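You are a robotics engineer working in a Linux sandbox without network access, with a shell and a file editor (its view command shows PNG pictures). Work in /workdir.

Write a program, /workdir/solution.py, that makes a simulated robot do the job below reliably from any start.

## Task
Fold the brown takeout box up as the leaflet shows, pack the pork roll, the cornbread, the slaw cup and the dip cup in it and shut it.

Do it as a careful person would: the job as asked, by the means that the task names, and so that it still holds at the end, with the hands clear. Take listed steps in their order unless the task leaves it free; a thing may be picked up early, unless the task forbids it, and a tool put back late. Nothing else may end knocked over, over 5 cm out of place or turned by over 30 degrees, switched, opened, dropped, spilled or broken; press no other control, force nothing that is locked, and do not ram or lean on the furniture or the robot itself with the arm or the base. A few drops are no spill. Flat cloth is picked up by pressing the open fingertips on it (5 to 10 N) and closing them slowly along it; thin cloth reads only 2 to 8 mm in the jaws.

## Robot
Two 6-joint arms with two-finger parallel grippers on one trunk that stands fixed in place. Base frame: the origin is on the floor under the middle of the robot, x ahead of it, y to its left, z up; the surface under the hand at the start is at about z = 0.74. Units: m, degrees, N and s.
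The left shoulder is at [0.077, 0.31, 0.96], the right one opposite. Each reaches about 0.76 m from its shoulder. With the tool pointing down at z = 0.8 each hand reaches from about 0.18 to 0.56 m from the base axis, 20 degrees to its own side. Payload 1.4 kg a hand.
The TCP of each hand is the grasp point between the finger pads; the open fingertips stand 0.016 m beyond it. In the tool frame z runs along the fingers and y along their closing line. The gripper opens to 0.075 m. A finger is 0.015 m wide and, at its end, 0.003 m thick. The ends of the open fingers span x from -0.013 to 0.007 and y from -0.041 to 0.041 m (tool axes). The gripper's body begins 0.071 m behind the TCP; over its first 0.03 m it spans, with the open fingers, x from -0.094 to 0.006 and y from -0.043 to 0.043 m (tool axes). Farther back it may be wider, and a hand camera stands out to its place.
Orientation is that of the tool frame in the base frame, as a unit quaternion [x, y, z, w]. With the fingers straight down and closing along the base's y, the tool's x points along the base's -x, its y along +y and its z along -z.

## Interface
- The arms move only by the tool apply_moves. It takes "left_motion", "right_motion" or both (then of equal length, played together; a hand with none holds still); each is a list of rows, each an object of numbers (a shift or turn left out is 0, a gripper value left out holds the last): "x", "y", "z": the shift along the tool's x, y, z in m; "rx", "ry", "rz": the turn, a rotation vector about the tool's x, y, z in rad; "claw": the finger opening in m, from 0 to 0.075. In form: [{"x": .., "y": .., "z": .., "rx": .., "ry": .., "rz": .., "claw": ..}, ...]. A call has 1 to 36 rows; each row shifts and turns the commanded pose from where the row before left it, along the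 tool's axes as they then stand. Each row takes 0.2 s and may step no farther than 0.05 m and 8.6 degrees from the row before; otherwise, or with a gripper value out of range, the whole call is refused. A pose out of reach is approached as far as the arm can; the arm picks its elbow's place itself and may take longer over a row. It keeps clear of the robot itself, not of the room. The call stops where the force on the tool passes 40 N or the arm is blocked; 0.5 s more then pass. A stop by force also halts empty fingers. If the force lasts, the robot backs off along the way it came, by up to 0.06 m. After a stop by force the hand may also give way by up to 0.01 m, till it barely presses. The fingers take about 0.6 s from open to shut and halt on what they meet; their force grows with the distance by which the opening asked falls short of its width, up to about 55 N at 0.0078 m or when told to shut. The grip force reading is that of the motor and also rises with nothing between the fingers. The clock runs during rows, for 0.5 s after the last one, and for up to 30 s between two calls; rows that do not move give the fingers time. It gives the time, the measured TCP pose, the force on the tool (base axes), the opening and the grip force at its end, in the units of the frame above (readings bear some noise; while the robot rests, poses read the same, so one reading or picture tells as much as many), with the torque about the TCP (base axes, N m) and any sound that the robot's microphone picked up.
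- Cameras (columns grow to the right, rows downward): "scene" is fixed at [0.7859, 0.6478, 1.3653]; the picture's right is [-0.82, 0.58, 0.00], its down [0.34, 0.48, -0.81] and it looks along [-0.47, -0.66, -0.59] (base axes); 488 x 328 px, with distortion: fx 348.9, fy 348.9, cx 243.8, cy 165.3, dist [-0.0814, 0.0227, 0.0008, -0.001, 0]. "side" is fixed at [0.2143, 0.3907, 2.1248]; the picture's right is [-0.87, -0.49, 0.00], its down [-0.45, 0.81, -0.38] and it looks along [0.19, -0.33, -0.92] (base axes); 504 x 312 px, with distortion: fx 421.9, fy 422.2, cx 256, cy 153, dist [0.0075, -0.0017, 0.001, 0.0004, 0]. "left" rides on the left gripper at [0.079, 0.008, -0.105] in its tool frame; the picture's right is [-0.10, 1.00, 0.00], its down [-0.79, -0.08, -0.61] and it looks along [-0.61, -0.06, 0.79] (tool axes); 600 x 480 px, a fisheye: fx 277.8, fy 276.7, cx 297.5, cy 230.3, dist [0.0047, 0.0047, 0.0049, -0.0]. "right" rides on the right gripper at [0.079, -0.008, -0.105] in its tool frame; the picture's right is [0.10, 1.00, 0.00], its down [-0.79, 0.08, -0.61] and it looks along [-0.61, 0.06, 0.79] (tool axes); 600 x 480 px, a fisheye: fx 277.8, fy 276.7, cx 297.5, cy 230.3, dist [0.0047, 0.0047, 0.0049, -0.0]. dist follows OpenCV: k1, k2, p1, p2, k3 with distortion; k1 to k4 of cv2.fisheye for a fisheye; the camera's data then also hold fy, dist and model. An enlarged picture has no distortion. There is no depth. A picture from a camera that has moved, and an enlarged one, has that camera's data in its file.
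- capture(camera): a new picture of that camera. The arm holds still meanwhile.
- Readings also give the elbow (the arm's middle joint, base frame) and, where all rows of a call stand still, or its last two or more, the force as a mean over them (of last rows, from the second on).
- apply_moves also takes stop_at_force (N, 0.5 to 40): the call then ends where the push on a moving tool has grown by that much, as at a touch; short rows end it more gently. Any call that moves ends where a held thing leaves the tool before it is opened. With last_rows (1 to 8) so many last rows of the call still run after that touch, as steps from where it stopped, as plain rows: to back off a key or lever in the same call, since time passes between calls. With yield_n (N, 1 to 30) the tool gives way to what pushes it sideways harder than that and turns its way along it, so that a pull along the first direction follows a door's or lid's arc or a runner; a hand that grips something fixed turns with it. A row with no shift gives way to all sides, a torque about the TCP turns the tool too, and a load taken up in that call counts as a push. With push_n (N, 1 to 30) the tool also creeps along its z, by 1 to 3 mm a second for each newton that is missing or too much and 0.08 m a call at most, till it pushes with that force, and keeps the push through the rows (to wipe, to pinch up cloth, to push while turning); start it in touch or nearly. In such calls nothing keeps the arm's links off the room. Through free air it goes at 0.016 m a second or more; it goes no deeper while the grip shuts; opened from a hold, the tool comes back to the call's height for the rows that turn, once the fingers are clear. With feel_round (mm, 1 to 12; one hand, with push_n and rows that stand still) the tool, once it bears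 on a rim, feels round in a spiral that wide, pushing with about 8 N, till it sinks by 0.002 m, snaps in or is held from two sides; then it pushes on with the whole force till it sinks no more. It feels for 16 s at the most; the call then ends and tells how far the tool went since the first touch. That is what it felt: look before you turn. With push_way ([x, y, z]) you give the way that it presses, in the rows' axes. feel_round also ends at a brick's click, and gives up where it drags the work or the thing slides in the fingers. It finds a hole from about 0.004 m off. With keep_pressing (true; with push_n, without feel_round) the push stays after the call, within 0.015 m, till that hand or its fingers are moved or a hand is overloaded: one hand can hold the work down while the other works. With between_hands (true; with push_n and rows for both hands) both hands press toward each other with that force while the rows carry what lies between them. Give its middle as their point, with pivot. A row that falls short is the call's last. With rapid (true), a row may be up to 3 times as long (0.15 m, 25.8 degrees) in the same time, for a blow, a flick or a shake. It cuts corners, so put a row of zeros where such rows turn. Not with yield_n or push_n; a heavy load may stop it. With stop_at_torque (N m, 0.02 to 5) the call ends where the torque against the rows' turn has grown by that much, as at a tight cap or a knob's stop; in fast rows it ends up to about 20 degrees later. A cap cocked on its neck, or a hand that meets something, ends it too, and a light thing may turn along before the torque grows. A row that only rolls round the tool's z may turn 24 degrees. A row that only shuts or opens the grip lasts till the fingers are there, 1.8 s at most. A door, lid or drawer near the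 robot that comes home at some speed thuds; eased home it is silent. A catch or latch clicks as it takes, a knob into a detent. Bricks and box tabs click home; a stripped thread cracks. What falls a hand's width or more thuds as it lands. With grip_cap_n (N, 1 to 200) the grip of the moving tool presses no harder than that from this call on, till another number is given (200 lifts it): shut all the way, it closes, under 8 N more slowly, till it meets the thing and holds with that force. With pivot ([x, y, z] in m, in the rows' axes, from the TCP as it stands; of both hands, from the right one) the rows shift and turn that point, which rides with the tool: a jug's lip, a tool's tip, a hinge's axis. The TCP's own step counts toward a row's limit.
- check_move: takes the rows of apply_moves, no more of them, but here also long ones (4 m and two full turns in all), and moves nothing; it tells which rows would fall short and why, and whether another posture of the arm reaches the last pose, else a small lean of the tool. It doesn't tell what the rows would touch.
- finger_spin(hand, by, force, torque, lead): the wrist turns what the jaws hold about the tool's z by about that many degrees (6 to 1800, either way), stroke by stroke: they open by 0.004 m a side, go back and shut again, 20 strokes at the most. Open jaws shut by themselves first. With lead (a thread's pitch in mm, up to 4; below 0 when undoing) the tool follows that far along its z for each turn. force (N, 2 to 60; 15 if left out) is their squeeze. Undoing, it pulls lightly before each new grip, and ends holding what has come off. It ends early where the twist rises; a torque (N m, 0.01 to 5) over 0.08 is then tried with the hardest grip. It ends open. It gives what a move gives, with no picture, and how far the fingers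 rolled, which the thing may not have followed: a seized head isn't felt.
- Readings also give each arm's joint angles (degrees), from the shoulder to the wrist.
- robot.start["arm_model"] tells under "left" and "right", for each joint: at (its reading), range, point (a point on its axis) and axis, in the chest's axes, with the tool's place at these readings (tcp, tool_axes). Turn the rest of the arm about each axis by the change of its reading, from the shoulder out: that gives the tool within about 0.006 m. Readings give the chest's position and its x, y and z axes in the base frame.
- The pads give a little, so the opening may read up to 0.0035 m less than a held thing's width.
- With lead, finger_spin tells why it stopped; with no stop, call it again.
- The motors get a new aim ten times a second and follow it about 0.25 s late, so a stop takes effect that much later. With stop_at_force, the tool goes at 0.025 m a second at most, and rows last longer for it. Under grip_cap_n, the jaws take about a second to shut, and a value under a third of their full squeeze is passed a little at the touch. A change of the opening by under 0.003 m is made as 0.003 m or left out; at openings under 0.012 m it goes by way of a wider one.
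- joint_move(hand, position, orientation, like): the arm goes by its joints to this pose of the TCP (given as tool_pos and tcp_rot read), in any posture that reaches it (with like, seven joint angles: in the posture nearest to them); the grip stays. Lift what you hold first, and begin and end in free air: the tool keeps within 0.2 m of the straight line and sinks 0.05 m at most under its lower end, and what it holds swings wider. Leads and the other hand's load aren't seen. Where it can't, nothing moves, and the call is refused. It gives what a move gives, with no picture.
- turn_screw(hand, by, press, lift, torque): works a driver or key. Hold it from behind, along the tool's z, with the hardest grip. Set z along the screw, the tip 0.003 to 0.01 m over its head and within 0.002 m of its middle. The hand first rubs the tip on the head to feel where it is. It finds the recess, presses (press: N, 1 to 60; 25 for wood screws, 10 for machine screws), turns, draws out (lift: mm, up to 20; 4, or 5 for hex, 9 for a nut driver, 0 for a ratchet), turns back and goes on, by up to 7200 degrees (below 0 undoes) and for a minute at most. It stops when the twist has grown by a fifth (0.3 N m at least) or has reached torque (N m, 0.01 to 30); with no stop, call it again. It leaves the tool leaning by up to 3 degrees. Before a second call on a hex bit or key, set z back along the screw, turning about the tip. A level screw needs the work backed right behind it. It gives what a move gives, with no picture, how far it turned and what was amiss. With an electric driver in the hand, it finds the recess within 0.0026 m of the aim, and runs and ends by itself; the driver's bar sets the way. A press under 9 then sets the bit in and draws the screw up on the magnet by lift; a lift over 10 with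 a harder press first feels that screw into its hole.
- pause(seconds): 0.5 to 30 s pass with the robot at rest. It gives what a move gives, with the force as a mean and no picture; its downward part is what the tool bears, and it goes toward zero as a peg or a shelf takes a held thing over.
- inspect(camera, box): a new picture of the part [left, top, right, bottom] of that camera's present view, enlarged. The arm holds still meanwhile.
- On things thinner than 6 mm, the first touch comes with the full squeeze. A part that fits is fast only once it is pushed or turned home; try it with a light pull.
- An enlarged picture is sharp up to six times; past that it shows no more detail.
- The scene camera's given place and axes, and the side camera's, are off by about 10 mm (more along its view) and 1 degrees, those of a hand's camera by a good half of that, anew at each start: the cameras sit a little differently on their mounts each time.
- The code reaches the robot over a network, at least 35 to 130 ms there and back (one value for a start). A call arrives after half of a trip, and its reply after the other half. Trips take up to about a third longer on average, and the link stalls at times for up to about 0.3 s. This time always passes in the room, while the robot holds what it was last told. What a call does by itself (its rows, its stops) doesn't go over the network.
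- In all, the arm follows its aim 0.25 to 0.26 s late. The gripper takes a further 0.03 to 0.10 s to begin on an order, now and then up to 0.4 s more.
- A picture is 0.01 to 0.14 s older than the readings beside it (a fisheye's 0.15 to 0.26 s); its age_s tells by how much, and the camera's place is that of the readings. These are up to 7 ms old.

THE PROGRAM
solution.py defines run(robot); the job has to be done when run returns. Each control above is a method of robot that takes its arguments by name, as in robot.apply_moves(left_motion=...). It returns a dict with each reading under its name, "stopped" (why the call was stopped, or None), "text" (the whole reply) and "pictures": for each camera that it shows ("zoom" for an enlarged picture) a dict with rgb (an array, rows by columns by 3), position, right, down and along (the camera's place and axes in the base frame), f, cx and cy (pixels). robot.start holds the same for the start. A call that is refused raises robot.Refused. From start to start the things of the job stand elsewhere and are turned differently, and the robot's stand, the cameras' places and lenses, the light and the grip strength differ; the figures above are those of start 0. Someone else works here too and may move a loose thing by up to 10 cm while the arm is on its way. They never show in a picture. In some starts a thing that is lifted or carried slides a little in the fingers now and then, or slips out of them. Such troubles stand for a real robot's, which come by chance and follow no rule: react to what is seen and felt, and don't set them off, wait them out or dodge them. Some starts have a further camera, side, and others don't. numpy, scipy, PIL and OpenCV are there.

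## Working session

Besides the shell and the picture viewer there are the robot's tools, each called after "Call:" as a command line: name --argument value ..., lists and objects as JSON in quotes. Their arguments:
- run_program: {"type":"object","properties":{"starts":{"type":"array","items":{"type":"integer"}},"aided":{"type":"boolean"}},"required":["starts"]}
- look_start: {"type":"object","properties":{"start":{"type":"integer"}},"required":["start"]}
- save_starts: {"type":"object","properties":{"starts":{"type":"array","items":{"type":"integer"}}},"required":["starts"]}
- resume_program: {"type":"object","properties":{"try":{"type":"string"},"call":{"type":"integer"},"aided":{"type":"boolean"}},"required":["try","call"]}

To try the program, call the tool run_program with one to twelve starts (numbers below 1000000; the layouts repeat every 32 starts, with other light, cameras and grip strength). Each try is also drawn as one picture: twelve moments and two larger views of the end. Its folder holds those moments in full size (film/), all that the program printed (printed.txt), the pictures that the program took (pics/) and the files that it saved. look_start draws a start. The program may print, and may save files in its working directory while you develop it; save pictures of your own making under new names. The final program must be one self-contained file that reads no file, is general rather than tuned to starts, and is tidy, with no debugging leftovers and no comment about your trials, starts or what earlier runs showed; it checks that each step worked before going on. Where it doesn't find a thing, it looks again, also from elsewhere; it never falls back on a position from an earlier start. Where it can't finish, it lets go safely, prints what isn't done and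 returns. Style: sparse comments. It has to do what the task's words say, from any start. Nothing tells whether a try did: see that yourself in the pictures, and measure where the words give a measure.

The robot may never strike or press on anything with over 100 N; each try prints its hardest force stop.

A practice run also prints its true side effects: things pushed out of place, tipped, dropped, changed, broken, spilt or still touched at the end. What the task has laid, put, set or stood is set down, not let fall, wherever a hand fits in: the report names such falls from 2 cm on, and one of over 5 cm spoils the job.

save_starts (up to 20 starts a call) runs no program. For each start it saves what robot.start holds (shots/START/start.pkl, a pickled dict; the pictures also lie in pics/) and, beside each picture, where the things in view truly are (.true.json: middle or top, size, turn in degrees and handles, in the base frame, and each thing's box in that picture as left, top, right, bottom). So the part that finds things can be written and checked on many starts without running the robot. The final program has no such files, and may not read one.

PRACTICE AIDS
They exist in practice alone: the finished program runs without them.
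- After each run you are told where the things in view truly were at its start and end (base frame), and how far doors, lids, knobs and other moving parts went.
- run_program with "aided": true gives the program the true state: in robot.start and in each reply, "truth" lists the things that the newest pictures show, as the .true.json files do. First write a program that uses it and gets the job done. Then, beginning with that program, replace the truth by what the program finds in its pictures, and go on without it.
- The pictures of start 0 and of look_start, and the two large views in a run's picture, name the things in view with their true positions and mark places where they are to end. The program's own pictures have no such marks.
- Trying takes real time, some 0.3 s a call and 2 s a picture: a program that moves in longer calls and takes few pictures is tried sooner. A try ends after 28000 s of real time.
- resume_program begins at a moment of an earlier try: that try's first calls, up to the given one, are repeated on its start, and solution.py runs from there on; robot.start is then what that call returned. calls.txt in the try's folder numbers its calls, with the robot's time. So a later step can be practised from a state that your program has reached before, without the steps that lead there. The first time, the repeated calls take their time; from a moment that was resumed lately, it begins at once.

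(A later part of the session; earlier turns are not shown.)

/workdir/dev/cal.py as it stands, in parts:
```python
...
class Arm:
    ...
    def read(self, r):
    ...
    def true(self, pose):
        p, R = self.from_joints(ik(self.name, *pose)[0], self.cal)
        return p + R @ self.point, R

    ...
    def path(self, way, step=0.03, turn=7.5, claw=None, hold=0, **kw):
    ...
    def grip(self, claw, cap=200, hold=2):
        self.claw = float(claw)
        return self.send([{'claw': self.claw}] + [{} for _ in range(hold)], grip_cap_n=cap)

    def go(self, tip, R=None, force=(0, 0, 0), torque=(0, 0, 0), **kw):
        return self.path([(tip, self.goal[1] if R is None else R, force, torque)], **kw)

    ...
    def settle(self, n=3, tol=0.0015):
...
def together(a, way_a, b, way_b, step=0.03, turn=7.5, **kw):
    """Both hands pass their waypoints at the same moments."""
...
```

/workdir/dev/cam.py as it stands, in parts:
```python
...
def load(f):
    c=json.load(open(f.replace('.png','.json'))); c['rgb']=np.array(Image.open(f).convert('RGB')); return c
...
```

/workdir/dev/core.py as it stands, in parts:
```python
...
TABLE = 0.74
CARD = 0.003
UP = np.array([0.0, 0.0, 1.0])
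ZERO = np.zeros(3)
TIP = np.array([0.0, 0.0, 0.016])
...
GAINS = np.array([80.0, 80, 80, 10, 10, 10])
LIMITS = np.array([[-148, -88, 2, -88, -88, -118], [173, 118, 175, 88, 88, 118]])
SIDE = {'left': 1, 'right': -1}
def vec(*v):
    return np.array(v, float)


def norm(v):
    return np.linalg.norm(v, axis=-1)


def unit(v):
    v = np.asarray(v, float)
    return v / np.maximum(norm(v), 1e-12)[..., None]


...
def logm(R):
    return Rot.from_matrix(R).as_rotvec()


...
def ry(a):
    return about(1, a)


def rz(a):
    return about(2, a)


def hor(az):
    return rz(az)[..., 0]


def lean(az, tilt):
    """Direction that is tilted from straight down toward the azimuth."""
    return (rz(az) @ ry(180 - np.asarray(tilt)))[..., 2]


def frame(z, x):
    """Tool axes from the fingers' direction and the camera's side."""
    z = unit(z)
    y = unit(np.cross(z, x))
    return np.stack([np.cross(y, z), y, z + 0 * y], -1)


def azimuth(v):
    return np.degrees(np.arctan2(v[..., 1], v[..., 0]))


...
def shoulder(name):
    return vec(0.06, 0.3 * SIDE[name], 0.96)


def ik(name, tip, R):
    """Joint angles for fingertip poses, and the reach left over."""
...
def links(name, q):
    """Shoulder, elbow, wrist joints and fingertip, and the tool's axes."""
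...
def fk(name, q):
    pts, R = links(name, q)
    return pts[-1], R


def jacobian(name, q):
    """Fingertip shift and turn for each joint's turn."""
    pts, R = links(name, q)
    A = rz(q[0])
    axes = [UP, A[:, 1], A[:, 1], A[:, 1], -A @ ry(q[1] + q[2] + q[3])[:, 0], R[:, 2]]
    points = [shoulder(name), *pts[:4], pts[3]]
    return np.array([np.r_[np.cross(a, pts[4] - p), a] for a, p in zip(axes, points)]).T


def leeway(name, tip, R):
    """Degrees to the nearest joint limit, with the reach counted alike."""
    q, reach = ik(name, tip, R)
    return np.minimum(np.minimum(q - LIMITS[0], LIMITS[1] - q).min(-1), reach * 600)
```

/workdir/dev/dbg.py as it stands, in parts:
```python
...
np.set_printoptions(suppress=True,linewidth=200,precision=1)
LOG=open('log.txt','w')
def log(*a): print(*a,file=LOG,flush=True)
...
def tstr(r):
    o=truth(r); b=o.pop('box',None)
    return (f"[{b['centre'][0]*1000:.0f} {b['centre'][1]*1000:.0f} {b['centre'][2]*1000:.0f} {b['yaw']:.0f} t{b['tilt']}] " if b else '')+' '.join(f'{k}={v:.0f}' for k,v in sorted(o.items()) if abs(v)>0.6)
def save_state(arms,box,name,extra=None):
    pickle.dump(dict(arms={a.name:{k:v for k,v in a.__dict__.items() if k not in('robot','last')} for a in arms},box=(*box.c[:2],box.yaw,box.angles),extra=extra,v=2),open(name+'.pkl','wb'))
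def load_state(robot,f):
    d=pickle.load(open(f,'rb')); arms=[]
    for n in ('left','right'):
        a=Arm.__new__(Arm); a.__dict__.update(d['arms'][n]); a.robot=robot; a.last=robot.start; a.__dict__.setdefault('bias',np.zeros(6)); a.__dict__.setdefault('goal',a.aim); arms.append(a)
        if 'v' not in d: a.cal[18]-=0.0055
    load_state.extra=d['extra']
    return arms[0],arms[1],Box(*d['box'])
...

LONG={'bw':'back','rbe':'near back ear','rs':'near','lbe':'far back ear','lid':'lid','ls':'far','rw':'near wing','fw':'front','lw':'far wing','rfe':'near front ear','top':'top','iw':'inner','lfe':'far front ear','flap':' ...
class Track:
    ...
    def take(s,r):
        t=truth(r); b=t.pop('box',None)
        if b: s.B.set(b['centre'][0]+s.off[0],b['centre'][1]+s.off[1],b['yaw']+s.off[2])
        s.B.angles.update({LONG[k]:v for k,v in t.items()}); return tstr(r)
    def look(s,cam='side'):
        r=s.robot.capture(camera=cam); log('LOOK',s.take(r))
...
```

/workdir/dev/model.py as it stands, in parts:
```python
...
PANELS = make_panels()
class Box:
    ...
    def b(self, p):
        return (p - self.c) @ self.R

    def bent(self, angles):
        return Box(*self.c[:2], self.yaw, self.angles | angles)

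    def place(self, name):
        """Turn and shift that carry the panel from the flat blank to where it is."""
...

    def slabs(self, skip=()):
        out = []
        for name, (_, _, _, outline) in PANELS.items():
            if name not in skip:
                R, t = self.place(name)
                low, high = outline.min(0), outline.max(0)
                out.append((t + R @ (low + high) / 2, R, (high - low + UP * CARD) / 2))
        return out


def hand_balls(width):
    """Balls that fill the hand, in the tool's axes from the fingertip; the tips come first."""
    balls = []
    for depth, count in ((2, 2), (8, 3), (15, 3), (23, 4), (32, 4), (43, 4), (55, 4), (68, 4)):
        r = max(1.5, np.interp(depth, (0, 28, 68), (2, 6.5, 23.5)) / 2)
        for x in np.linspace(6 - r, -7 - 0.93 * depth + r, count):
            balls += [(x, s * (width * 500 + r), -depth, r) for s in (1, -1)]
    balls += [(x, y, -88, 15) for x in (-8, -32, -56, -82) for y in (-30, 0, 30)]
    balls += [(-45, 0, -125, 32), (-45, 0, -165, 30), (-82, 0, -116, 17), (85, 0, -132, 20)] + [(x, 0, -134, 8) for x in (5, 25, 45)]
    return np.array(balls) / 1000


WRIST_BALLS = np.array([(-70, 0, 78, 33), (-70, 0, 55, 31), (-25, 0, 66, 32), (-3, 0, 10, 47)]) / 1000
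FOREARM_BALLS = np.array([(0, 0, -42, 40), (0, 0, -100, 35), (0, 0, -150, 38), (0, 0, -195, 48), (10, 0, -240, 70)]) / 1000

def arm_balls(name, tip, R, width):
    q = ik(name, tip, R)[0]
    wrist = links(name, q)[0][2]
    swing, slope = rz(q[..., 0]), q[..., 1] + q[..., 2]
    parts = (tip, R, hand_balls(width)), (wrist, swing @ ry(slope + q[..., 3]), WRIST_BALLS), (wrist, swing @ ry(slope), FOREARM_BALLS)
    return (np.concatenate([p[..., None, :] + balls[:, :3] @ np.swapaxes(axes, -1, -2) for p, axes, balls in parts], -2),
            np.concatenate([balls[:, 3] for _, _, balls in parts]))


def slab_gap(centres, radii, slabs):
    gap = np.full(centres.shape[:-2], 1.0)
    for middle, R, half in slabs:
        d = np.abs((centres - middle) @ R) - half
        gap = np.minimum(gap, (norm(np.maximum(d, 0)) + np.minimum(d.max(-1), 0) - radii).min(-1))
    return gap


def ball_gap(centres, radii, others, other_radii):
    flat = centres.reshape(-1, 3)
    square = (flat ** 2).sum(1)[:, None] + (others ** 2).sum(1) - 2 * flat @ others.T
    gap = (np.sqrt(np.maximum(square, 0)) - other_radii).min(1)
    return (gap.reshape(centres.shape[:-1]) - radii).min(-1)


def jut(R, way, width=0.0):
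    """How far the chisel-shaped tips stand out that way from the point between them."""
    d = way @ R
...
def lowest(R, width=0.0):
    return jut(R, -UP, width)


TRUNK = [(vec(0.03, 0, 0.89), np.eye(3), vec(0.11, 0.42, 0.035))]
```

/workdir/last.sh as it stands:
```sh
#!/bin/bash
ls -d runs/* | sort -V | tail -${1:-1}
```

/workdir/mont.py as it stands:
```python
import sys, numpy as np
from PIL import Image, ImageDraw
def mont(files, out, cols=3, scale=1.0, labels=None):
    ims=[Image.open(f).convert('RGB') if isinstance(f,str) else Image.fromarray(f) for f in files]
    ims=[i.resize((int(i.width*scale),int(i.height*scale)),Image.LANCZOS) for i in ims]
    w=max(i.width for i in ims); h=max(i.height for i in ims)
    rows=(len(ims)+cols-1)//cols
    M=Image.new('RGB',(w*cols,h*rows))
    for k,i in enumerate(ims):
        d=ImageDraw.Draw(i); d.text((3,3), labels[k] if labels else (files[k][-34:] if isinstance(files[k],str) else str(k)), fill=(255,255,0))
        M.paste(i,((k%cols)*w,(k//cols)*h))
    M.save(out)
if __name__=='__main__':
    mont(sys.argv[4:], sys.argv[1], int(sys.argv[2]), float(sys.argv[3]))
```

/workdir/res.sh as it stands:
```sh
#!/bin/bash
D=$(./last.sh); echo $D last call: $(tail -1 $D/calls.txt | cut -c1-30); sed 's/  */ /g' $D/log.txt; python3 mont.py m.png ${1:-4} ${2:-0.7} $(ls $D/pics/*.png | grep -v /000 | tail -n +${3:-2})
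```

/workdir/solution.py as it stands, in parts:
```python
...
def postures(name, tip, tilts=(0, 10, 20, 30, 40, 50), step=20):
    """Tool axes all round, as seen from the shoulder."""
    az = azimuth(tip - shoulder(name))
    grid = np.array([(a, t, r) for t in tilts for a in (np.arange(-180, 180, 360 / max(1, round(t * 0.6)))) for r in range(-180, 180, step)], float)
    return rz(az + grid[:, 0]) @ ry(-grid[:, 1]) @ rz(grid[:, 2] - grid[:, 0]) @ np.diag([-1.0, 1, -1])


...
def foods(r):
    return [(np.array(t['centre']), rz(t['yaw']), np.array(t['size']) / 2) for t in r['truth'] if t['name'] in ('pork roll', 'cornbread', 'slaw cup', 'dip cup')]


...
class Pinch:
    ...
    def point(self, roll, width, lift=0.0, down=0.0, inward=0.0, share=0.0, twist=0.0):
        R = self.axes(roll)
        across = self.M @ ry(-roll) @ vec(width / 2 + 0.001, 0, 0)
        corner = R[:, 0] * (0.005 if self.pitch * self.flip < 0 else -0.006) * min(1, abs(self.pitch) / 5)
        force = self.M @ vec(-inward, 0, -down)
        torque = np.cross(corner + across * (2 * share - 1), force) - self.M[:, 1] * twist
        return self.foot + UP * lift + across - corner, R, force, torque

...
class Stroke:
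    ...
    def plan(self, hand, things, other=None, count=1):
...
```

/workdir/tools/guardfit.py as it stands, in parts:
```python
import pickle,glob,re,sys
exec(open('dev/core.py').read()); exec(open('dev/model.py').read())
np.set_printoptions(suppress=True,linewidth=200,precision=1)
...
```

```bash
cd /workdir; python3 - <<'E'
s=open('dev/core.py').read()
a=s.index("def jacobian"); b=s.index("def leeway")
s=s[:a]+'''def jacobian(name, q):
    """Fingertip shift and turn for each joint's turn."""
    pts, R = links(name, q)
    A = rz(q[..., 0])
    axes = [A[..., 2], A[..., 1], A[..., 1], A[..., 1], -(A @ ry(q[..., 1:4].sum(-1)))[..., 0], R[..., 2]]
    points = [shoulder(name), *pts[:4], pts[3]]
    return np.stack([np.concatenate([np.cross(a, pts[4] - p), a], -1) for a, p in zip(axes, points)], -1)


def loaded(name, q, force):
    """The angles that the soft joints must be asked for to push with this force."""
    return q + np.degrees(force @ jacobian(name, q)[..., :3, :] / GAINS)


def slack(q):
    return np.minimum(q - LIMITS[0], LIMITS[1] - q).min(-1)


def leeway(name, tip, R):
    """Degrees to the nearest joint limit, with the reach counted alike."""
    q, reach = ik(name, tip, R)
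    return np.minimum(slack(q), reach * 600)
'''
open('dev/core.py','w').write(s)
s=open('dev/model.py').read()
a=s.index("    def slabs"); b=s.index("def hand_balls")
s=s[:a]+'''    def slab(self, name):
        R, t = self.place(name)
        outline = PANELS[name][3]
        low, high = outline.min(0), outline.max(0)
        return t + R @ (low + high) / 2, R, (high - low + UP * CARD) / 2

    def slabs(self, skip=()):
        """The panels that stand up from the table."""
        slabs = [self.slab(name) for name in PANELS if name not in skip]
        return [s for s in slabs if s[0][2] > TABLE + CARD]


def span(name):
    _, hinge, out, outline = PANELS[name]
    return ((outline - hinge) @ out).max()


'''+s[b:]
a=s.index("def arm_balls"); b=s.index("def slab_gap")
s=s[:a]+'''FINGERS = 56


def body(name, q, width=0.0):
    pts, R = links(name, q)
    swing, slope = rz(q[..., 0]), q[..., 1] + q[..., 2]
    parts = (pts[4], R, hand_balls(width)), (pts[2], swing @ ry(slope + q[..., 3]), WRIST_BALLS), (pts[2], swing @ ry(slope), FOREARM_BALLS)
    centres = [p[..., None, :] + balls[:, :3] @ np.swapaxes(axes, -1, -2) for p, axes, balls in parts]
    return np.concatenate(centres, -2).astype(np.float32), np.concatenate([balls[:, 3] for _, _, balls in parts]).astype(np.float32)


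def coarse(centres, radii):
    keep = (radii > 0.0075) | (np.arange(len(radii)) < 2)
    return centres[..., keep, :], radii[keep]


def cloud(name, q, width=0.0):
    """All the room that the arm takes at these joint angles, as one set of balls."""
    centres, radii = coarse(*body(name, np.reshape(q, (-1, 6)), width))
    return centres.reshape(-1, 3), np.tile(radii, len(centres))


'''+s[b:]
a=s.index("def slab_gap"); b=s.index("def jut")
s=s[:a]+'''def slab_gap(centres, radii, slabs):
    flat = centres.reshape(-1, 3).T
    gap = np.ones(flat.shape[1], np.float32)
    for middle, R, half in slabs:
        d = np.abs(np.float32(R.T) @ flat - np.float32(middle @ R)[:, None]) - np.float32(half)[:, None]
        gap = np.minimum(gap, np.sqrt((np.maximum(d, 0) ** 2).sum(0)) + np.minimum(d.max(0), 0))
    return (gap.reshape(centres.shape[:-1]) - radii).min(-1)


def ball_gap(centres, radii, others, other_radii):
    flat = centres.reshape(-1, 3)
    square = (others ** 2).sum(1)[:, None] - 2 * others @ flat.T + (flat ** 2).sum(1)
    gap = (np.sqrt(np.maximum(square, 0)) - other_radii[:, None]).min(0)
    return (gap.reshape(centres.shape[:-1]) - radii).min(-1)


'''+s[b:]
open('dev/model.py','w').write(s)
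E
cat > dev/plan.py <<'E'


class Failed(Exception):
    pass


def postures(name, tip, tilts=(0, 10, 20, 30, 40, 50), step=20):
    """Tool axes all round, as seen from the shoulder."""
    az = azimuth(tip - shoulder(name))
    grid = np.array([(a, t, r) for t in tilts for a in np.arange(-180, 180, 360 / max(1, round(t * 0.6))) for r in range(-180, 180, step)], float)
    return rz(az + grid[:, 0]) @ ry(-grid[:, 1]) @ rz(grid[:, 2] - grid[:, 0]) @ np.diag([-1.0, 1, -1])


def room(name, q, box, things, touched=(), width=0.0):
    """Least distance from the arm to the table, the trunk, the things and the card that it isn't to touch."""
    C, r = body(name, q, width)
    fingers, rest = (C[..., :FINGERS, :], r[:FINGERS]), (C[..., FINGERS:, :], r[FINGERS:])
    return np.min([slab_gap(*fingers, box.slabs(touched) + things), slab_gap(*rest, box.slabs() + things + TRUNK),
                   (C[..., 32:, 2] - r[32:]).min(-1) - TABLE - CARD], 0)


def merit(lee, gap, apart=1.0):
    return np.minimum(np.minimum(lee / 14, gap / 0.012), np.minimum(apart / 0.045, 1))


def rate(name, moments, things):
    """Merit of each posture along moments of (tips, axes, force, box, panels that may be touched, opening)."""
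    lee = 99
    for tips, Rs, force, *_ in moments:
        q, reach = ik(name, tips, Rs)
        lee = np.minimum(np.minimum(lee, reach * 600), np.minimum(slack(q), slack(loaded(name, q, force)) + 5))
    gap = np.where(lee > 6, 1.0, -1.0)
    for tips, Rs, force, box, touched, width in moments:
        ok = gap > 0.002
        if ok.any():
            q = ik(name, tips[ok], Rs[ok])[0]
            asked = slab_gap(*coarse(*body(name, loaded(name, q, force), width)), TRUNK)
            gap[ok] = np.minimum(gap[ok], np.minimum(room(name, q, box, things, touched, width), asked))
    return merit(lee, gap)


def route(name, q0, q1, box, things, other, width):
    """Joint angles along a free way from q0 to q1."""
    def margin(q):
        return np.minimum(np.minimum(room(name, q, box, things, (), width) / 0.025, slack(q) / 5),
                          np.minimum(ball_gap(*coarse(*body(name, q, width)), *other) / 0.04, (fk(name, q)[0][..., 2] - TABLE) / 0.03))

    def along(corners, n):
        f = (np.arange(1, n + 1) / n)[:, None]
        legs = corners[..., :-1, None, :] * (1 - f) + corners[..., 1:, None, :] * f
        return legs.reshape(*corners.shape[:-2], -1, 6)

    def cost(corners):
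        return np.abs(np.diff(corners, axis=-2) * [1.6, 1.6, 1.2, 1, 1, 1]).max(-1).sum(-1)

    need = min(1.0, 0.85 * margin(np.array([q0, q1])).min())
    rng = np.random.default_rng(0)
    best = -np.inf, None
    for spread in (0, 8, 16, 30):
        n = 120 if spread else 1
        shift = rng.normal(size=(n, 1, 6)) * [0.7, 0.7, 0.7, 1.5, 1.5, 2] + [0, -0.8, 0, 0.8, 0, 0]
        vias = q0 + (q1 - q0) * np.sort(rng.uniform(size=(n, 2, 1)), 1) + spread * (shift + 0.4 * rng.normal(size=(n, 2, 6)))
        ways = np.concatenate([np.tile(q0, (n, 1, 1)), vias, np.tile(q1, (n, 1, 1))], 1)
        ways = ways[np.argsort(cost(ways))]
        rough = margin(along(ways, 3)).min(-1)
        for i in np.argsort(-np.minimum(rough, need), kind='stable')[:8]:
            m = margin(along(ways[i], 14)).min()
            if m > best[0]:
                best = m, ways[i]
            if m >= need:
                return along(ways[i], 14)
    if best[0] < min(0.4, need - 0.2):
        raise Failed(f'no free way for the {name} arm')
    return along(best[1], 14)


def thin(name, way):
    """Poses along the way, one row apart."""
    tips, Rs = fk(name, way)
    turn = np.degrees(np.arccos(np.clip((np.einsum('nij,nij->n', Rs[1:], Rs[:-1]) - 1) / 2, -1, 1)))
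    done = np.r_[0, np.cumsum(np.maximum(norm(np.diff(tips, axis=0)) / 0.04, turn / 7.5) + 1e-9)]
    marks = np.linspace(0, done[-1], int(done[-1]) + 2)[1:]
    return list(zip(*fk(name, np.stack([np.interp(marks, done, j) for j in way.T], 1))))


def finger_edges():
    depth = np.arange(0, 60, 2.0)
    half = np.interp(depth, (0, 28, 68), (2, 6.5, 23.5))
    return np.array([(x, s * h, -d) for d, h in zip(depth, half) for x in (6, -7 - 0.93 * d) for s in (1, -1)]) / 1000


EDGES = finger_edges()


def standoff(slab, P, away, Rs):
    """How far from P the shut fingers must stand to just touch the slab."""
    middle, R, half = slab
    Q = np.moveaxis((P[..., None, :] - middle + EDGES @ np.swapaxes(Rs, -1, -2)) @ R, -1, 0)
    v = away @ R + 1e-9
    ends = [(-q / k - abs(h / k), -q / k + abs(h / k)) for q, k, h in zip(Q, v, half)]
    enter, leave = np.max([e[0] for e in ends], 0), np.min([e[1] for e in ends], 0)
    return np.where(leave > enter, leave, -0.03).max(-1)


class Touch:
    """One moment of a push on a panel's outer face or, with thrust, on its edge."""

    def __init__(self, box, name, radius, along, force, thrust=0.0, width=0.0):
        self.box, self.name, self.radius, self.width, self.edge = box, name, radius, width, thrust > 0
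        O, M = box.hinge(name)
        self.P = O + M @ vec(radius, along, 0) - UP * 0.001 * self.edge
        self.away = unit(M[:, 0] * [1, 1, 0] if self.edge else vec(*-M[:2, 2], max(-M[2, 2], 0)))
        self.force = M @ vec(-thrust, 0, force) if self.edge else unit(M[:, 2] - 2 * self.away) * force

    def tips(self, Rs):
        P = self.P + UP * lowest(Rs)[..., None] * self.edge
        return P + self.away * standoff(self.box.slab(self.name), P, self.away, Rs)[..., None]

    def flaw(self, Rs, tips):
        """Loss of merit where the fingers bear too near the hinge or far above their tips."""
        if self.edge:
            return 0 * tips[:, 0]
        further = self.box.bent({self.name: self.box.angles[self.name] + 12})
        d = (tips - self.P) @ self.away
        lever = (d - standoff(further.slab(self.name), self.P + 0 * tips, self.away, Rs)) / np.radians(12)
        return np.maximum(0, 1 - lever / self.radius / 0.7) + 8 * np.abs(d)


class Sweep:
    """Shut fingers carry a panel through its touches, in one or more strokes."""

    def __init__(self, *strokes, touched=()):
        self.strokes = strokes
        self.touches = [t for stroke in strokes for t in stroke]
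        self.touched = touched or (self.touches[0].name,)

    def postures(self, hand):
        middle = self.touches[len(self.touches) // 2].P
        Rs = postures(hand, middle, (0, 10, 20, 30, 40))
        return Rs[leeway(hand, middle + 0 * Rs[..., 0], Rs) > 3]

    def options(self, hand, things, count=12):
        """The best unlike postures: merit, axes, the pose to come from and the balls that the arm sweeps."""
        Rs = self.postures(hand)
        if not len(Rs):
            return []
        first = self.touches[0]
        tips = [t.tips(Rs) for t in self.touches]
        entry = tips[0] + first.away * 0.012 - Rs[..., 2] * 0.045
        moments = [(entry, Rs, ZERO, first.box, (), 0), (tips[0] + first.away * 0.012, Rs, ZERO, first.box, self.touched, 0)]
        moments += [(tip, Rs, t.force, t.box, self.touched, t.width) for tip, t in zip(tips, self.touches)]
        score = rate(hand, moments, things) - np.max([t.flaw(Rs, tip) for tip, t in zip(tips[1:], self.touches[1:])], 0) - 0.1 * (1 + Rs[:, 2, 2])
        out = []
        for i in np.argsort(-score):
            if score[i] < 0.2 or len(out) == count:
                break
            if all(np.trace(Rs[i].T @ o[1]) < 2.8 for o in out):
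                qs = [ik(hand, m[0][i], Rs[i])[0] for m in moments]
                picks = sorted({0, 2, len(qs) // 2, len(qs) - 3, len(qs) - 1})
                qs = [qs[k] for k in picks] + [loaded(hand, qs[k], moments[k][2]) for k in (3, 4, len(qs) - 1)]
                out.append((score[i], Rs[i], entry[i], cloud(hand, qs)))
        return out


def pin_options(hand, spots, boxes, things, load, pull):
    """Poses in which shut fingers can hold the card down: merit, tips, axes and balls."""
    Rs = [postures(hand, spot, step=30) for spot in spots]
    tips = np.concatenate([spot + UP * lowest(R)[:, None] for spot, R in zip(spots, Rs)])
    Rs = np.concatenate(Rs)
    force = pull - UP * load
    score = rate(hand, [(tips - Rs[..., 2] * 0.04, Rs, ZERO, boxes[0], (), 0)] + [(tips, Rs, force, b, (), 0) for b in boxes], things)
    tips, Rs, score = tips[score > 0.3], Rs[score > 0.3], score[score > 0.3]
    q = ik(hand, tips, Rs)[0]
    asked = loaded(hand, q, force)
    lag = norm(fk(hand, asked)[0] - tips)
    score = score - 2 * lag - 20 * np.maximum(0, lag - 0.08)
    keep = np.argsort(-score)[:900]
    centres, radii = coarse(*body(hand, np.stack([q, asked], 1)[keep]))
    return score[keep], tips[keep], Rs[keep], centres, radii


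def other_hand(name):
    return 'left' if name == 'right' else 'right'


def plan_pair(sweeps, spots, things, load, hands=('right', 'left')):
    """Plans, the best first, for one hand to sweep while the other holds the card down."""
    plans = []
    touches = sweeps[0].touches
    boxes = [touches[k].box for k in (0, len(touches) // 2, -1)]
    pull = -max((t.force * [1, 1, 0] for t in touches), key=norm)
    for hand in hands:
        if plans and max(p[0] for p in plans) > 0.75:
            break
        options = [(*o, sweep) for sweep in sweeps for o in sweep.options(hand, things)]
        if not options:
            continue
        held, tips, Rs, centres, radii = pin_options(other_hand(hand), spots, boxes, things, load, pull)
        for score, R, entry, balls, sweep in sorted(options, key=lambda o: -o[0])[:16 if len(held) else 0]:
            twist = np.max([np.abs(np.cross(t.P - tips, t.force)[:, 2]) for t in sweep.touches], 0)
            total = np.minimum(held, score) + 0.2 * (held + score - 2) - 0.6 * twist
            top = np.argsort(-total)
            for part in (top[:150], top[150:]):
                if len(part):
                    apart = ball_gap(centres[part], radii, *balls).min(-1)
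                    both = total[part] + np.minimum(0, apart / 0.045 - 1) * 1.2
                    i = part[np.argmax(both)]
                    plans.append((both.max(), hand, sweep, R, entry, tips[i], Rs[i], apart[np.argmax(both)], score, held[i]))
                    if apart[np.argmax(both)] > 0.04:
                        break
    return sorted(plans, key=lambda p: -p[0])
E
cat > dev/do.py <<'E'


class Hands:
    def __init__(self, robot, arms, box, things):
        self.robot, self.arms, self.box, self.things = robot, arms, box, things

    def balls(self, arm):
        return cloud(arm.name, [ik(arm.name, *pose)[0] for pose in (arm.goal, arm.aim)], arm.claw)

    def way_to(self, arm, tip, R, width=0.0, other=None):
        q0, q1 = ik(arm.name, *arm.goal)[0], ik(arm.name, tip, R)[0]
        other = other or self.balls(self.arms[other_hand(arm.name)])
        return thin(arm.name, np.r_[[q0], route(arm.name, q0, q1, self.box, self.things, other, width)])

    def travel(self, arm, tip, R, claw=0.0, way=None):
        way = way or self.way_to(arm, tip, R, max(claw, arm.claw))
        arm.bias *= 0
        if not arm.path(way, claw=claw, step=0.048, turn=8.4):
            arm.goal = arm.true(arm.raw)
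            raise Failed(f'the {arm.name} arm was held up')

    def park(self, arm):
        self.travel(arm, vec(0.27, 0.44 * SIDE[arm.name], 0.94), frame(lean(0, 12), hor(180)), arm.claw)

    def pin(self, arm, tip, R, load, way=None):
        self.travel(arm, tip - R[:, 2] * 0.04, R, way=way)
        arm.go(tip + UP * 0.006)
        arm.settle(2)
        arm.load = load
        arm.path([(tip - UP * 0.002, R, ZERO, ZERO, None, 2), (tip, R, -UP * 4), (tip, R, -UP * load)], step=0.02)
        self.anchor, self.counter = arm.pos, np.zeros(3)

    def unpin(self, arm):
        tip, R = arm.goal
        tip = tip + (arm.pos - self.anchor) * [1, 1, 0]
        arm.path([(tip, R, -UP * 3), (tip + UP * 0.008, R), (tip - R[:, 2] * 0.04, R)], step=0.02)

    def braced(self, arm, holder, way, **kw):
        """Moves one hand while the other meets its push; returns how far the held card has slid."""
        self.counter -= (holder.pos - self.anchor) * [60, 60, 0]
        hold = [(*holder.goal, self.counter - (point[2] if len(point) > 2 else ZERO) * [1, 1, 0] - UP * holder.load) for point in way]
        together(arm, way, holder, hold, step=0.02, **kw)
        if arm.short:
            raise Failed(f'the {arm.name} arm was held up')
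        return (holder.pos - self.anchor) * [1, 1, 0]

    def lift_edge(self, arm, holder, R, touches):
        first = touches[0]
        tips = [t.tips(R) for t in touches]
        arm.go(tips[0] + first.away * 0.009 + UP * 0.005)
        arm.settle()
        way = [(tips[0] + first.away * 0.008 - UP * 0.001, R, ZERO, ZERO, None, 2), (tips[0] + first.away * 0.007, R, -UP * 2),
               (tips[0] - first.away * 0.004, R, -UP * 2 - first.away * 1.5, ZERO, None, 3), (tips[0], R, first.force - UP * 2.5, ZERO, None, 3)]
        slid = self.braced(arm, holder, way)
        self.say(arm, first, tips[0], slid)
        if (tips[0] + slid - arm.pos) @ first.away > 0.01:
            way = [(arm.pos, R)]
        else:
            for tip, t in zip(tips[1:], touches[1:]):
                slid = self.braced(arm, holder, [(tip + slid, R, t.force, ZERO, None, 2)])
                self.say(arm, t, tip, slid)
            way = [(tips[-1] + slid, R, ZERO, ZERO, None, 2)]
        way.append((tips[0] * [1, 1, 0] + UP * tips[-1][2] + slid + first.away * 0.012, R))
        self.braced(arm, holder, way)

    def say(self, arm, t, tip, slid):
        log('  ', t.name, ' '.join('%.0f' % t.box.angles[n] for n in (CHAIN if t.name == 'inner' else [t.name])), 'err', (arm.pos - tip - slid) @ t.box.R * 1000, 'push', arm.push @ t.box.R, 'pin', (slid @ t.box.R * 1000)[:2], tstr(arm.last))

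    def stroke(self, arm, holder, R, touches, slid=ZERO):
        first = touches[0]
        tips = [t.tips(R) for t in touches]
        arm.go(tips[0] + first.away * 0.01)
        arm.settle(2)
        drift = np.zeros(3)
        for tip, t in list(zip(tips, touches)) + [(tips[-1], touches[-1])] * 2:
            slid = self.braced(arm, holder, [(tip + slid + drift, R, t.force, ZERO, t.width, 2)], grip_cap_n=30)
            self.say(arm, t, tip, slid)
            error = tip + slid - arm.pos
            drift = np.clip(drift + 0.7 * error, -0.025, 0.025)
            if t is touches[-1] and abs(error @ t.away) < 0.002:
                break
        return [tip + slid for tip in tips]

    def fold(self, sweeps, spots, load=10, hold=0, hands=('right', 'left'), back=True):
        t0 = time.time()
        plans = plan_pair(sweeps, spots, self.things, load, hands)
        for total, hand, sweep, R, entry, spot, grip, *info in plans[:6]:
            arm, holder = self.arms[hand], self.arms[other_hand(hand)]
            q = ik(holder.name, spot, grip)[0]
            try:
                ways = self.way_to(holder, spot - grip[:, 2] * 0.04, grip), self.way_to(arm, entry, R, other=cloud(holder.name, [q, loaded(holder.name, q, -UP * load)]))
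                break
            except Failed as e:
                log(e)
        else:
            raise Failed('no way to reach it with both hands')
        B = self.box
        log('plan %.2f' % total, hand, sweep.touches[0].name, np.round(np.array(info) * [1000, 100, 100]), 'z', R[:, 2] @ B.R, 'x', R[:, 0] @ B.R, 'pin', B.b(spot)[:2] * 1000, grip[:, 2] @ B.R, 't %.0f' % (time.time() - t0))
        assert total > 0.1
        self.pin(holder, spot, grip, load, ways[0])
        self.travel(arm, entry, R, way=ways[1])
        for touches in sweep.strokes:
            if touches[0].edge:
                self.lift_edge(arm, holder, R, touches)
                self.T.look()
            else:
                tips = self.stroke(arm, holder, R, touches)
        if hold:
            self.robot.pause(seconds=hold)
        if back:
            name = touches[0].name
            rest = 0.5 * touches[-1].box.angles[name]
            way = [(tip, R) for tip, t in zip(tips, touches) if t.box.angles[name] > rest - 18][-2::-1]
            self.braced(arm, holder, way + [(way[-1][0] - R[:, 2] * 0.05, R)])
            self.T.take(arm.last)
            self.box.angles[name] = rest + 8
            self.park(arm)
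            self.unpin(holder)
            self.park(holder)
            self.T.look()
        return arm, holder


CHAIN = ('front', 'top', 'inner')


def wall_sweep(box, name, along, top=136, thrust=7):
    strokes, start, length = [], box.angles[name], span(name)
    if start < 12:
        lift = (0, thrust, 0), (8, thrust, 2), (18, thrust - 1, 2.5), (30, thrust - 2.2, 2.5), (42, thrust - 3.4, 2.5), (54, thrust - 4.5, 2.5)
        strokes.append([Touch(box.bent({name: max(a, start)}), name, length, along, force, push) for a, push, force in lift])
        start = 22
    angles = np.linspace(start, top, max(4, int((top - start) / 16)))
    strokes.append([Touch(box.bent({name: a}), name, length - np.interp(a, (10, 45, 100, 125), (0.023, 0.017, 0.015, 0.011)), along,
                          np.interp(a - start, (0, 15, 100), (0, 1, 2.5))) for a in angles])
    return Sweep(*strokes)


def ear_sweep(box, name, top=150):
    side = np.sign(box.hinge(name)[1][2, 1])
    wall = PANELS[name][0]
    angles = np.linspace(box.angles[name], top, 8)
    rise = np.interp(angles, (angles[0], angles[1], 80, 130), (0, 8, 6, -2))
    return Sweep([Touch(box.bent({name: a, wall: min(88, box.angles[wall] + up)}), name, 0.042, -side * 0.004, np.interp(a, (0, 30, 150), (0, 0.5, 0.8)))
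                  for a, up in zip(angles, rise)])


def foods(r):
    return [(np.array(t['centre']), rz(t['yaw']), np.array(t['size']) / 2) for t in r['truth'] if t['name'] in ('pork roll', 'cornbread', 'slaw cup', 'dip cup')]


def resume(robot, path, off=None):
    L, R, B = load_state(robot, path)
    if off is None:
        things, off = load_state.extra
    else:
        things, off = foods(robot.start), [B.c[0] - off[0], B.c[1] - off[1], B.yaw - off[2]]
    H = Hands(robot, {'left': L, 'right': R}, B, things)
    H.T = Track(robot, B, off)
    return H, L, R, B


def keep(H, name):
    save_state(H.arms.values(), H.box, name, (H.things, H.T.off))
E
cat > mk.sh <<'E'
#!/bin/bash
cat dev/core.py dev/model.py dev/dbg.py dev/vis.py dev/cal.py dev/plan.py dev/do.py - > solution.py
E
cat > t.py <<'E'
import sys; exec(open('solution.py').read().replace("LOG=open('log.txt','w')","LOG=sys.stdout"))
import pickle
d=pickle.load(open('runs/037_start17/s2.pkl','rb')); things=d['extra'][0]
B=Box(0.412,-0.213,175)
def show(sweeps,spots,load=10):
    t0=time.time(); P=plan_pair(sweeps,spots,things,load); t1=time.time()
    for total,hand,sweep,R,entry,spot,grip,*info in P[:2]:
        print('%.2f'%total,hand,sweep.touches[0].name,np.round(np.array(info)*[1000,100,100]),'z',R[:,2]@B.R,'x',R[:,0]@B.R,'pin',B.b(spot)[:2]*1000,grip[:,2]@B.R,'t %.1f'%(t1-t0))
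    total,hand,sweep,R,entry,spot,grip,*info=P[0]
    q0=ik(hand,vec(0.27,0.44*SIDE[hand],0.94),frame(lean(0,12),hor(180)))[0]
    w=route(hand,q0,ik(hand,entry,R)[0],B,things,cloud(other_hand(hand),ik(other_hand(hand),spot,grip)[0]),0); print('  route',len(thin(hand,w)),'%.1f'%(time.time()-t1))
for n in ('far','near'):
    show([wall_sweep(B,n,a) for a in (-0.04,0,0.04)],[B.w(x,y,CARD) for x in (-0.04,0.04) for y in (-0.13,-0.06,0)]); B.angles[n]=80
for n in ('near back ear','far back ear','near front ear','far front ear'):
    show([ear_sweep(B,n)],[B.w(x,y,CARD) for x in (-0.07,0,0.07) for y in (-0.18,-0.06,0.03)],8); B.angles[n]=80
E
echo | ./mk.sh; python3 t.py
```

```text
0.29 right far [64. 43. 88.] z [-0.  -0.6 -0.8] x [-0.1  0.8 -0.6] pin [40. -0.] [-0.4  0.3 -0.9] t 3.9
0.27 right far [60. 41. 88.] z [-0.  -0.2 -1. ] x [ 0.1 -1.   0.2] pin [40. -0.] [-0.4  0.3 -0.9] t 3.9
  route 12 0.0
0.74 left near [46. 81. 86.] z [-0.2  0.4 -0.9] x [ 0.1 -0.9 -0.5] pin [-40.   0.] [ 0.2 -0.6 -0.8] t 13.8
0.62 left near [45. 80. 84.] z [-0.2  0.6 -0.8] x [ 0.1 -0.8 -0.6] pin [-40. -60.] [ 0.1 -0.6 -0.8] t 13.8
  route 19 0.0
0.85 right near back ear [64. 93. 93.] z [-0.  -0.5 -0.9] x [ 0.6 -0.7  0.4] pin [ 70. -60.] [ 0.1  0.3 -0.9] t 2.1
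0.85 right near back ear [50. 94. 93.] z [-0.1 -0.2 -1. ] x [ 0.3 -1.   0.1] pin [ 70. -60.] [-0.1  0.1 -1. ] t 2.1
  route 9 0.1
0.80 right far back ear [67. 93. 92.] z [ 0.  -0.3 -0.9] x [-0.1 -0.9  0.3] pin [ 70. -60.] [ 0.1  0.3 -0.9] t 1.8
0.80 right far back ear [105.  93.  92.] z [-0.1 -0.6 -0.8] x [-0.4 -0.7  0.6] pin [ 70. -60.] [ 0.1  0.3 -0.9] t 1.8
  route 14 0.0
0.77 right near front ear [57. 87. 90.] z [-0.3 -0.  -0.9] x [-0.1  1.  -0. ] pin [ -70. -180.] [-0.1  0.5 -0.9] t 10.1
0.72 right near front ear [54. 83. 90.] z [ 0.  -0.3 -0.9] x [-0.1  0.9 -0.3] pin [ -70. -180.] [-0.1  0.5 -0.9] t 10.1
  route 16 0.1
0.80 right far front ear [50. 89. 89.] z [-0.3  0.2 -0.9] x [-0.6  0.8  0.3] pin [  70. -180.] [-0.6  0.1 -0.8] t 9.1
0.78 right far front ear [46. 87. 91.] z [-0.2 -0.1 -1. ] x [-0.3  1.  -0. ] pin [  70. -180.] [-0.7 -0.2 -0.6] t 9.1
  route 16 0.0
```

```bash
cd /workdir
./mk.sh <<'E'
def run(robot):
    H,L,R,B=resume(robot,'/workdir/runs/025_start17/cal.pkl',(0.412,-0.213,175))
    for n in ('far','near'):
        H.fold([wall_sweep(B,n,a) for a in (-0.04,0,0.04)],[B.w(x,y,CARD) for x in (-0.04,0.04) for y in (-0.13,-0.06,0)],load=12,hold=12)
    keep(H,'s2')
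E
```

```text
(no output)
```

Call:
resume_program --try "025_start17" --call 41 --aided true

```text
start 17: the program crashed; ended at 153 s after 37 calls; force stops 0; side effects: takeout is still touched; picture: runs/047_start17/film.png
truly, at the start (base frame, m): brown takeout box middle [0.412, -0.213, 0.741], turned 175.0 degrees; pork roll middle [0.495, 0.037, 0.759], turned -2.0 degrees; brown takeout box inside top [0.412, -0.215, 0.743], turned 175.0 degrees; cornbread middle [0.349, 0.072, 0.757], turned 54.0 degrees; slaw cup middle [0.577, 0.185, 0.76], turned -172.0 degrees; dip cup middle [0.459, 0.211, 0.756], turned 15.0 degrees; brown takeout box right side middle [0.285, -0.203, 0.741], turned to 0.0 degrees (shut 90.0, open 0.0); brown takeout box right front ear middle [0.294, -0.086, 0.741], turned to -0.0 degrees (shut 90.0, open 0.0); brown takeout box front wall middle [0.422, -0.095, 0.741], turned to -0.0 degrees (shut 90.0, open 0.0); brown takeout box wall top middle [0.424, -0.066, 0.741], turned to -0.0 degrees (shut 90.0, open 0.0); brown takeout box right back ear middle [0.275, -0.32, 0.741], turned to 0.0 degrees (shut 90.0, open 0.0); brown takeout box inner wall middle [0.426, -0.036, 0.741], turned to -0.0 degrees (shut 90.0, open 0.0); brown takeout box back wall middle [0.403, -0.331, 0.741], turned to -0.0 degrees (shut 90.0, open 0.0); brown takeout box left side middle [0.54, -0.223, 0.741], turned to 0.0 degrees (shut 90.0, open 0.0); brown takeout box left front ear middle [0.549, -0.106, 0.741], turned to -0.0 degrees (shut 90.0, open 0.0); brown takeout box right lid wing middle [0.276, -0.438, 0.741], turned to 0.0 degrees (shut 90.0, open 0.0)
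truly, at the end (base frame, m): brown takeout box middle [0.412, -0.213, 0.741], turned 175.0 degrees; pork roll middle [0.495, 0.037, 0.759], turned -2.0 degrees; brown takeout box inside top [0.412, -0.215, 0.743], turned 175.0 degrees; cornbread middle [0.349, 0.072, 0.757], turned 54.0 degrees; slaw cup middle [0.577, 0.185, 0.76], turned -172.0 degrees; dip cup middle [0.459, 0.211, 0.756], turned 15.0 degrees; brown takeout box right side middle [0.285, -0.203, 0.742], turned to 0.0 degrees (shut 90.0, open 0.0); brown takeout box left side middle [0.54, -0.223, 0.741], turned to 0.0 degrees (shut 90.0, open 0.0); brown takeout box back wall middle [0.403, -0.331, 0.741], turned to 0.0 degrees (shut 90.0, open 0.0); brown takeout box right front ear middle [0.294, -0.086, 0.742], turned to 0.0 degrees (shut 90.0, open 0.0); brown takeout box front wall middle [0.422, -0.095, 0.741], turned to 0.0 degrees (shut 90.0, open 0.0); brown takeout box right back ear middle [0.275, -0.32, 0.742], turned to 0.0 degrees (shut 90.0, open 0.0); brown takeout box left back ear middle [0.531, -0.341, 0.742], turned to 0.1 degrees (shut 90.0, open 0.0); brown takeout box left front ear middle [0.549, -0.106, 0.742], turned to 0.1 degrees (shut 90.0, open 0.0); brown takeout box wall top middle [0.424, -0.066, 0.742], turned to -0.0 degrees (shut 90.0, open 0.0); brown takeout box inner wall middle [0.426, -0.036, 0.742], turned to -0.0 degrees (shut 90.0, open 0.0)
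truly, parts that move: brown takeout box right side turns from 90 (shut) to 0 (open) degrees: 0 at the start, 0 to 0 on the way, 0 at the end; brown takeout box right front ear turns from 90 (shut) to 0 (open) degrees: -0 at the start, -0 to -0 on the way, 0 at the end; brown takeout box front wall turns from 90 (shut) to 0 (open) degrees: -0 at the start, -0 to -0 on the way, 0 at the end; brown takeout box wall top turns from 90 (shut) to 0 (open) degrees: -0 at the start, -0 to -0 on the way, -0 at the end; brown takeout box right back ear turns from 90 (shut) to 0 (open) degrees: 0 at the start, 0 to 0 on the way, 0 at the end; brown takeout box inner wall turns from 90 (shut) to 0 (open) degrees: -0 at the start, -0 to -0 on the way, -0 at the end; brown takeout box back wall turns from 90 (shut) to 0 (open) degrees: -0 at the start, -0 to -0 on the way, 0 at the end; brown takeout box left side turns from 90 (shut) to 0 (open) degrees: 0 at the start, -0.1 to 0 on the way, 0 at the end
Traceback (most recent call last):
  File "solution.py", line 1039, in run
    H.fold([wall_sweep(B,n,a) for a in (-0.04,0,0.04)],[B.w(x,y,CARD) for x in (-0.04,0.04) for y in (-0.13,-0.06,0)],load=12,hold=12)
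    ~~~~~~^^^^^^^^^^^^^^^^^^^^^^^^^^^^^^^^^^^^^^^^^^^^^^^^^^^^^^^^^^^^^^^^^^^^^^^^^^^^^^^^^^^^^^^^^^^^^^^^^^^^^^^^^^^^^^^^^^^^^^^^^^^^
  File "solution.py", line 975, in fold
    self.lift_edge(arm, holder, R, touches)
    ~~~~~~~~~~~~~~^^^^^^^^^^^^^^^^^^^^^^^^^
  File "solution.py", line 925, in lift_edge
    slid = self.braced(arm, holder, way)
  File "solution.py", line 915, in braced
    raise Failed(f'the {arm.name} arm was held up')
<run_path>.Failed: the left arm was held up
```

```bash
cd /workdir; ./res.sh 4 0.7 | cut -c1-190
```

```text
runs/047_start17 last call: 78 153.4 s apply_moves
plan 0.26 right far [60. 41. 85.] z [-0. -0.2 -1. ] x [ 0.1 -1. 0.2] pin [40. 0.] [-0.4 0.3 -0.9] t 3
 far 0 err [14.5 3.4 2.5] push [ 5.7 -0.7 -5.2] pin [-5.7 -3.5] [412 -213 741 175 t0] 
LOOK [412 -213 741 175 t0] 
 far 22 err [-10. -1.6 2.7] push [1.5 0.7 1.1] pin [-0.2 0.4] [412 -213 741 175 t0] 
 far 41 err [ 25.1 4.2 -19.3] push [-0.3 1.4 4.9] pin [-2.1 -1.1] [412 -213 741 175 t0] 
 far 60 err [ 9.9 1.8 -7.7] push [-0.6 0.5 3.2] pin [-2.3 -1.4] [412 -213 741 175 t0] 
 far 79 err [-0.2 -1. 3.4] push [-0.4 0.5 2.9] pin [-2.4 -1.2] [412 -213 741 175 t0] 
 far 98 err [ 6.7 1.2 -1.7] push [-0.7 0.6 3.2] pin [-2.5 -1.2] [412 -213 741 175 t0] 
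 far 117 err [ 4.4 1.6 -2.4] push [-0.9 0.5 2.8] pin [-2.4 -1.2] [412 -213 741 175 t0] 
 far 136 err [-0.2 0.6 -2.4] push [-1. 0.5 2.8] pin [-2.1 -0.5] [412 -213 741 175 t0] 
LOOK [412 -213 741 175 t0] 
plan 0.74 left near [51. 81. 86.] z [-0.2 0.4 -0.9] x [-0.2 -0.9 -0.4] pin [-40. -0.] [ 0.1 -0.8 -0.6] t 5
NOTE left left hand out of reach, approached as far as the arm can: row 2 (row 2: the arm would meet the robot's body; short by 0.01 m and 0.0 degrees)
NOTE left left hand out of reach, approached as far as the arm can: row 1 (row 1: the arm would meet the robot's body; short by 0.015 m and 1.0 degrees)
NOTE left left hand out of reach, approached as far as the arm can: row 1 (row 1: the arm would meet the robot's body; short by 0.014 m and 0.0 degrees)
NOTE left left hand out of reach, approached as far as the arm can: row 1 (row 1: the arm would meet the robot's body; short by 0.016 m and 1.0 degrees)
NOTE left hand out of reach, approached as far as the arm can: row 1 (row 1: the arm would meet the robot's body; short by 0.02 m and 1.0 degrees)
```

```bash
cd /workdir; ./mk.sh <<'E'
def seq(p0,R0,poses):
    rows=[]; p,R=p0,R0
    for pn,Rn in poses:
        d=R.T@(pn-Rn@TIP-p+R@TIP); rows.append(dict(zip(('x','y','z','rx','ry','rz'),map(float,np.r_[d,logm(R.T@Rn)])))); p,R=pn,Rn
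    return rows
def run(robot):
    A={n:Arm(robot,n) for n in SIDE}
    rng=np.random.default_rng(int(abs(robot.start['left_tool_pos'][0])*1e5))
    data=[]; t0=time.time()
    for name in SIDE:
        for a in A.values():
            a.go(vec(0.36,0.4*SIDE[a.name],0.93),frame(lean(0,15),hor(180)),claw=0)
        o=A[other_hand(name)]; o.go(vec(0.15,0.65*SIDE[o.name],0.95),frame(lean(90*SIDE[o.name],15),hor(-90*SIDE[o.name])))
        n0=len(data)
        while len(data)<n0+220:
            tip=vec(0.14,0.1*SIDE[name],0.83)+rng.uniform(-1,1,3)*[0.08,0.42,0.13]
            R=rz(rng.uniform(-180,180))@ry(-rng.uniform(0,55))@rz(rng.uniform(-180,180))@np.diag([-1.0,1,-1])
            d=unit(vec(1,rng.normal()*0.3,rng.normal()*0.2)); tips=tip+np.linspace(0.26,0,33)[:,None]*d; Rs=np.broadcast_to(R,(33,3,3))
            lee=leeway(name,tips,Rs); ok=np.nonzero(lee>4)[0]
            if len(ok)<14 or ok[-1]-ok[0]!=len(ok)-1: continue
            tips=np.linspace(tips[ok[0]],tips[ok[-1]],33)
            g=slab_gap(*body(name,ik(name,tips,Rs)[0]),TRUNK)
            if g[0]<0.05 or g.min()>0.05: continue
            q0,q1=ik(name,*A[name].cmd)[0],ik(name,tips[0],R)[0]
            ps=[fk(name,q0+(q1-q0)*f) for f in (0.25,0.5,0.75)]+[(t,R) for t in tips]
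            try: r=robot.check_move(**{name+'_motion':seq(*A[name].cmd,ps)})
            except robot.Refused as e:
                log('refused',e); continue
            data.append((name,tips,R,r['text']))
    pickle.dump(data,open('guard.pkl','wb')); log(time.time()-t0)
E
cat > tools/trunkfit.py <<'E'
import pickle,glob,re,sys,collections
exec(open('dev/core.py').read()); exec(open('dev/model.py').read())
np.set_printoptions(suppress=True,linewidth=200,precision=1)
D=[d for f in glob.glob('runs/048_*/guard.pkl') for d in pickle.load(open(f,'rb'))]
c=collections.defaultdict(list); odd=collections.Counter(); out=[]
grp=lambda i:'finger' if i<56 else 'rail' if i<68 else 'motor' if i<71 else 'cam' if i<75 else 'wrist' if i<79 else 'fore'
free=[]
for name,tips,R,text in D:
    if text.startswith('every'): free.append(slab_gap(*body(name,ik(name,tips[-1],R)[0]),TRUNK)*1000); continue
    m=re.match(r".*: row (\d+).*\(row \d+: the arm would meet the robot's body; short by ([\d.]+) m",text)
    if not m or int(m[1])<5: odd[re.sub(r'[\d., ]+',' ',text)[:90]]+=1; continue
    k=int(m[1])-4; t=tips[k]-unit(tips[1]-tips[0])*float(m[2]); q=ik(name,t,R)[0]; C,r=body(name,q)
    g=slab_gap(C[:,None],r[:,None],TRUNK); i=g.argmin(); c[grp(i)].append(g[i]*1000); out.append((g[i]*1000,name,grp(i),C[i]*1000,t*1000,q))
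print(odd); print('free',np.percentile(free,[0,5,50]))
for k,v in sorted(c.items()): print(k,len(v),np.percentile(v,[0,10,50,90,100]))
for o in sorted(out,key=lambda o:-o[0])[:int(sys.argv[1])]: print(round(o[0]),*o[1:3],*[x.round(0) for x in o[3:]])
E
```

```text
(no output)
```

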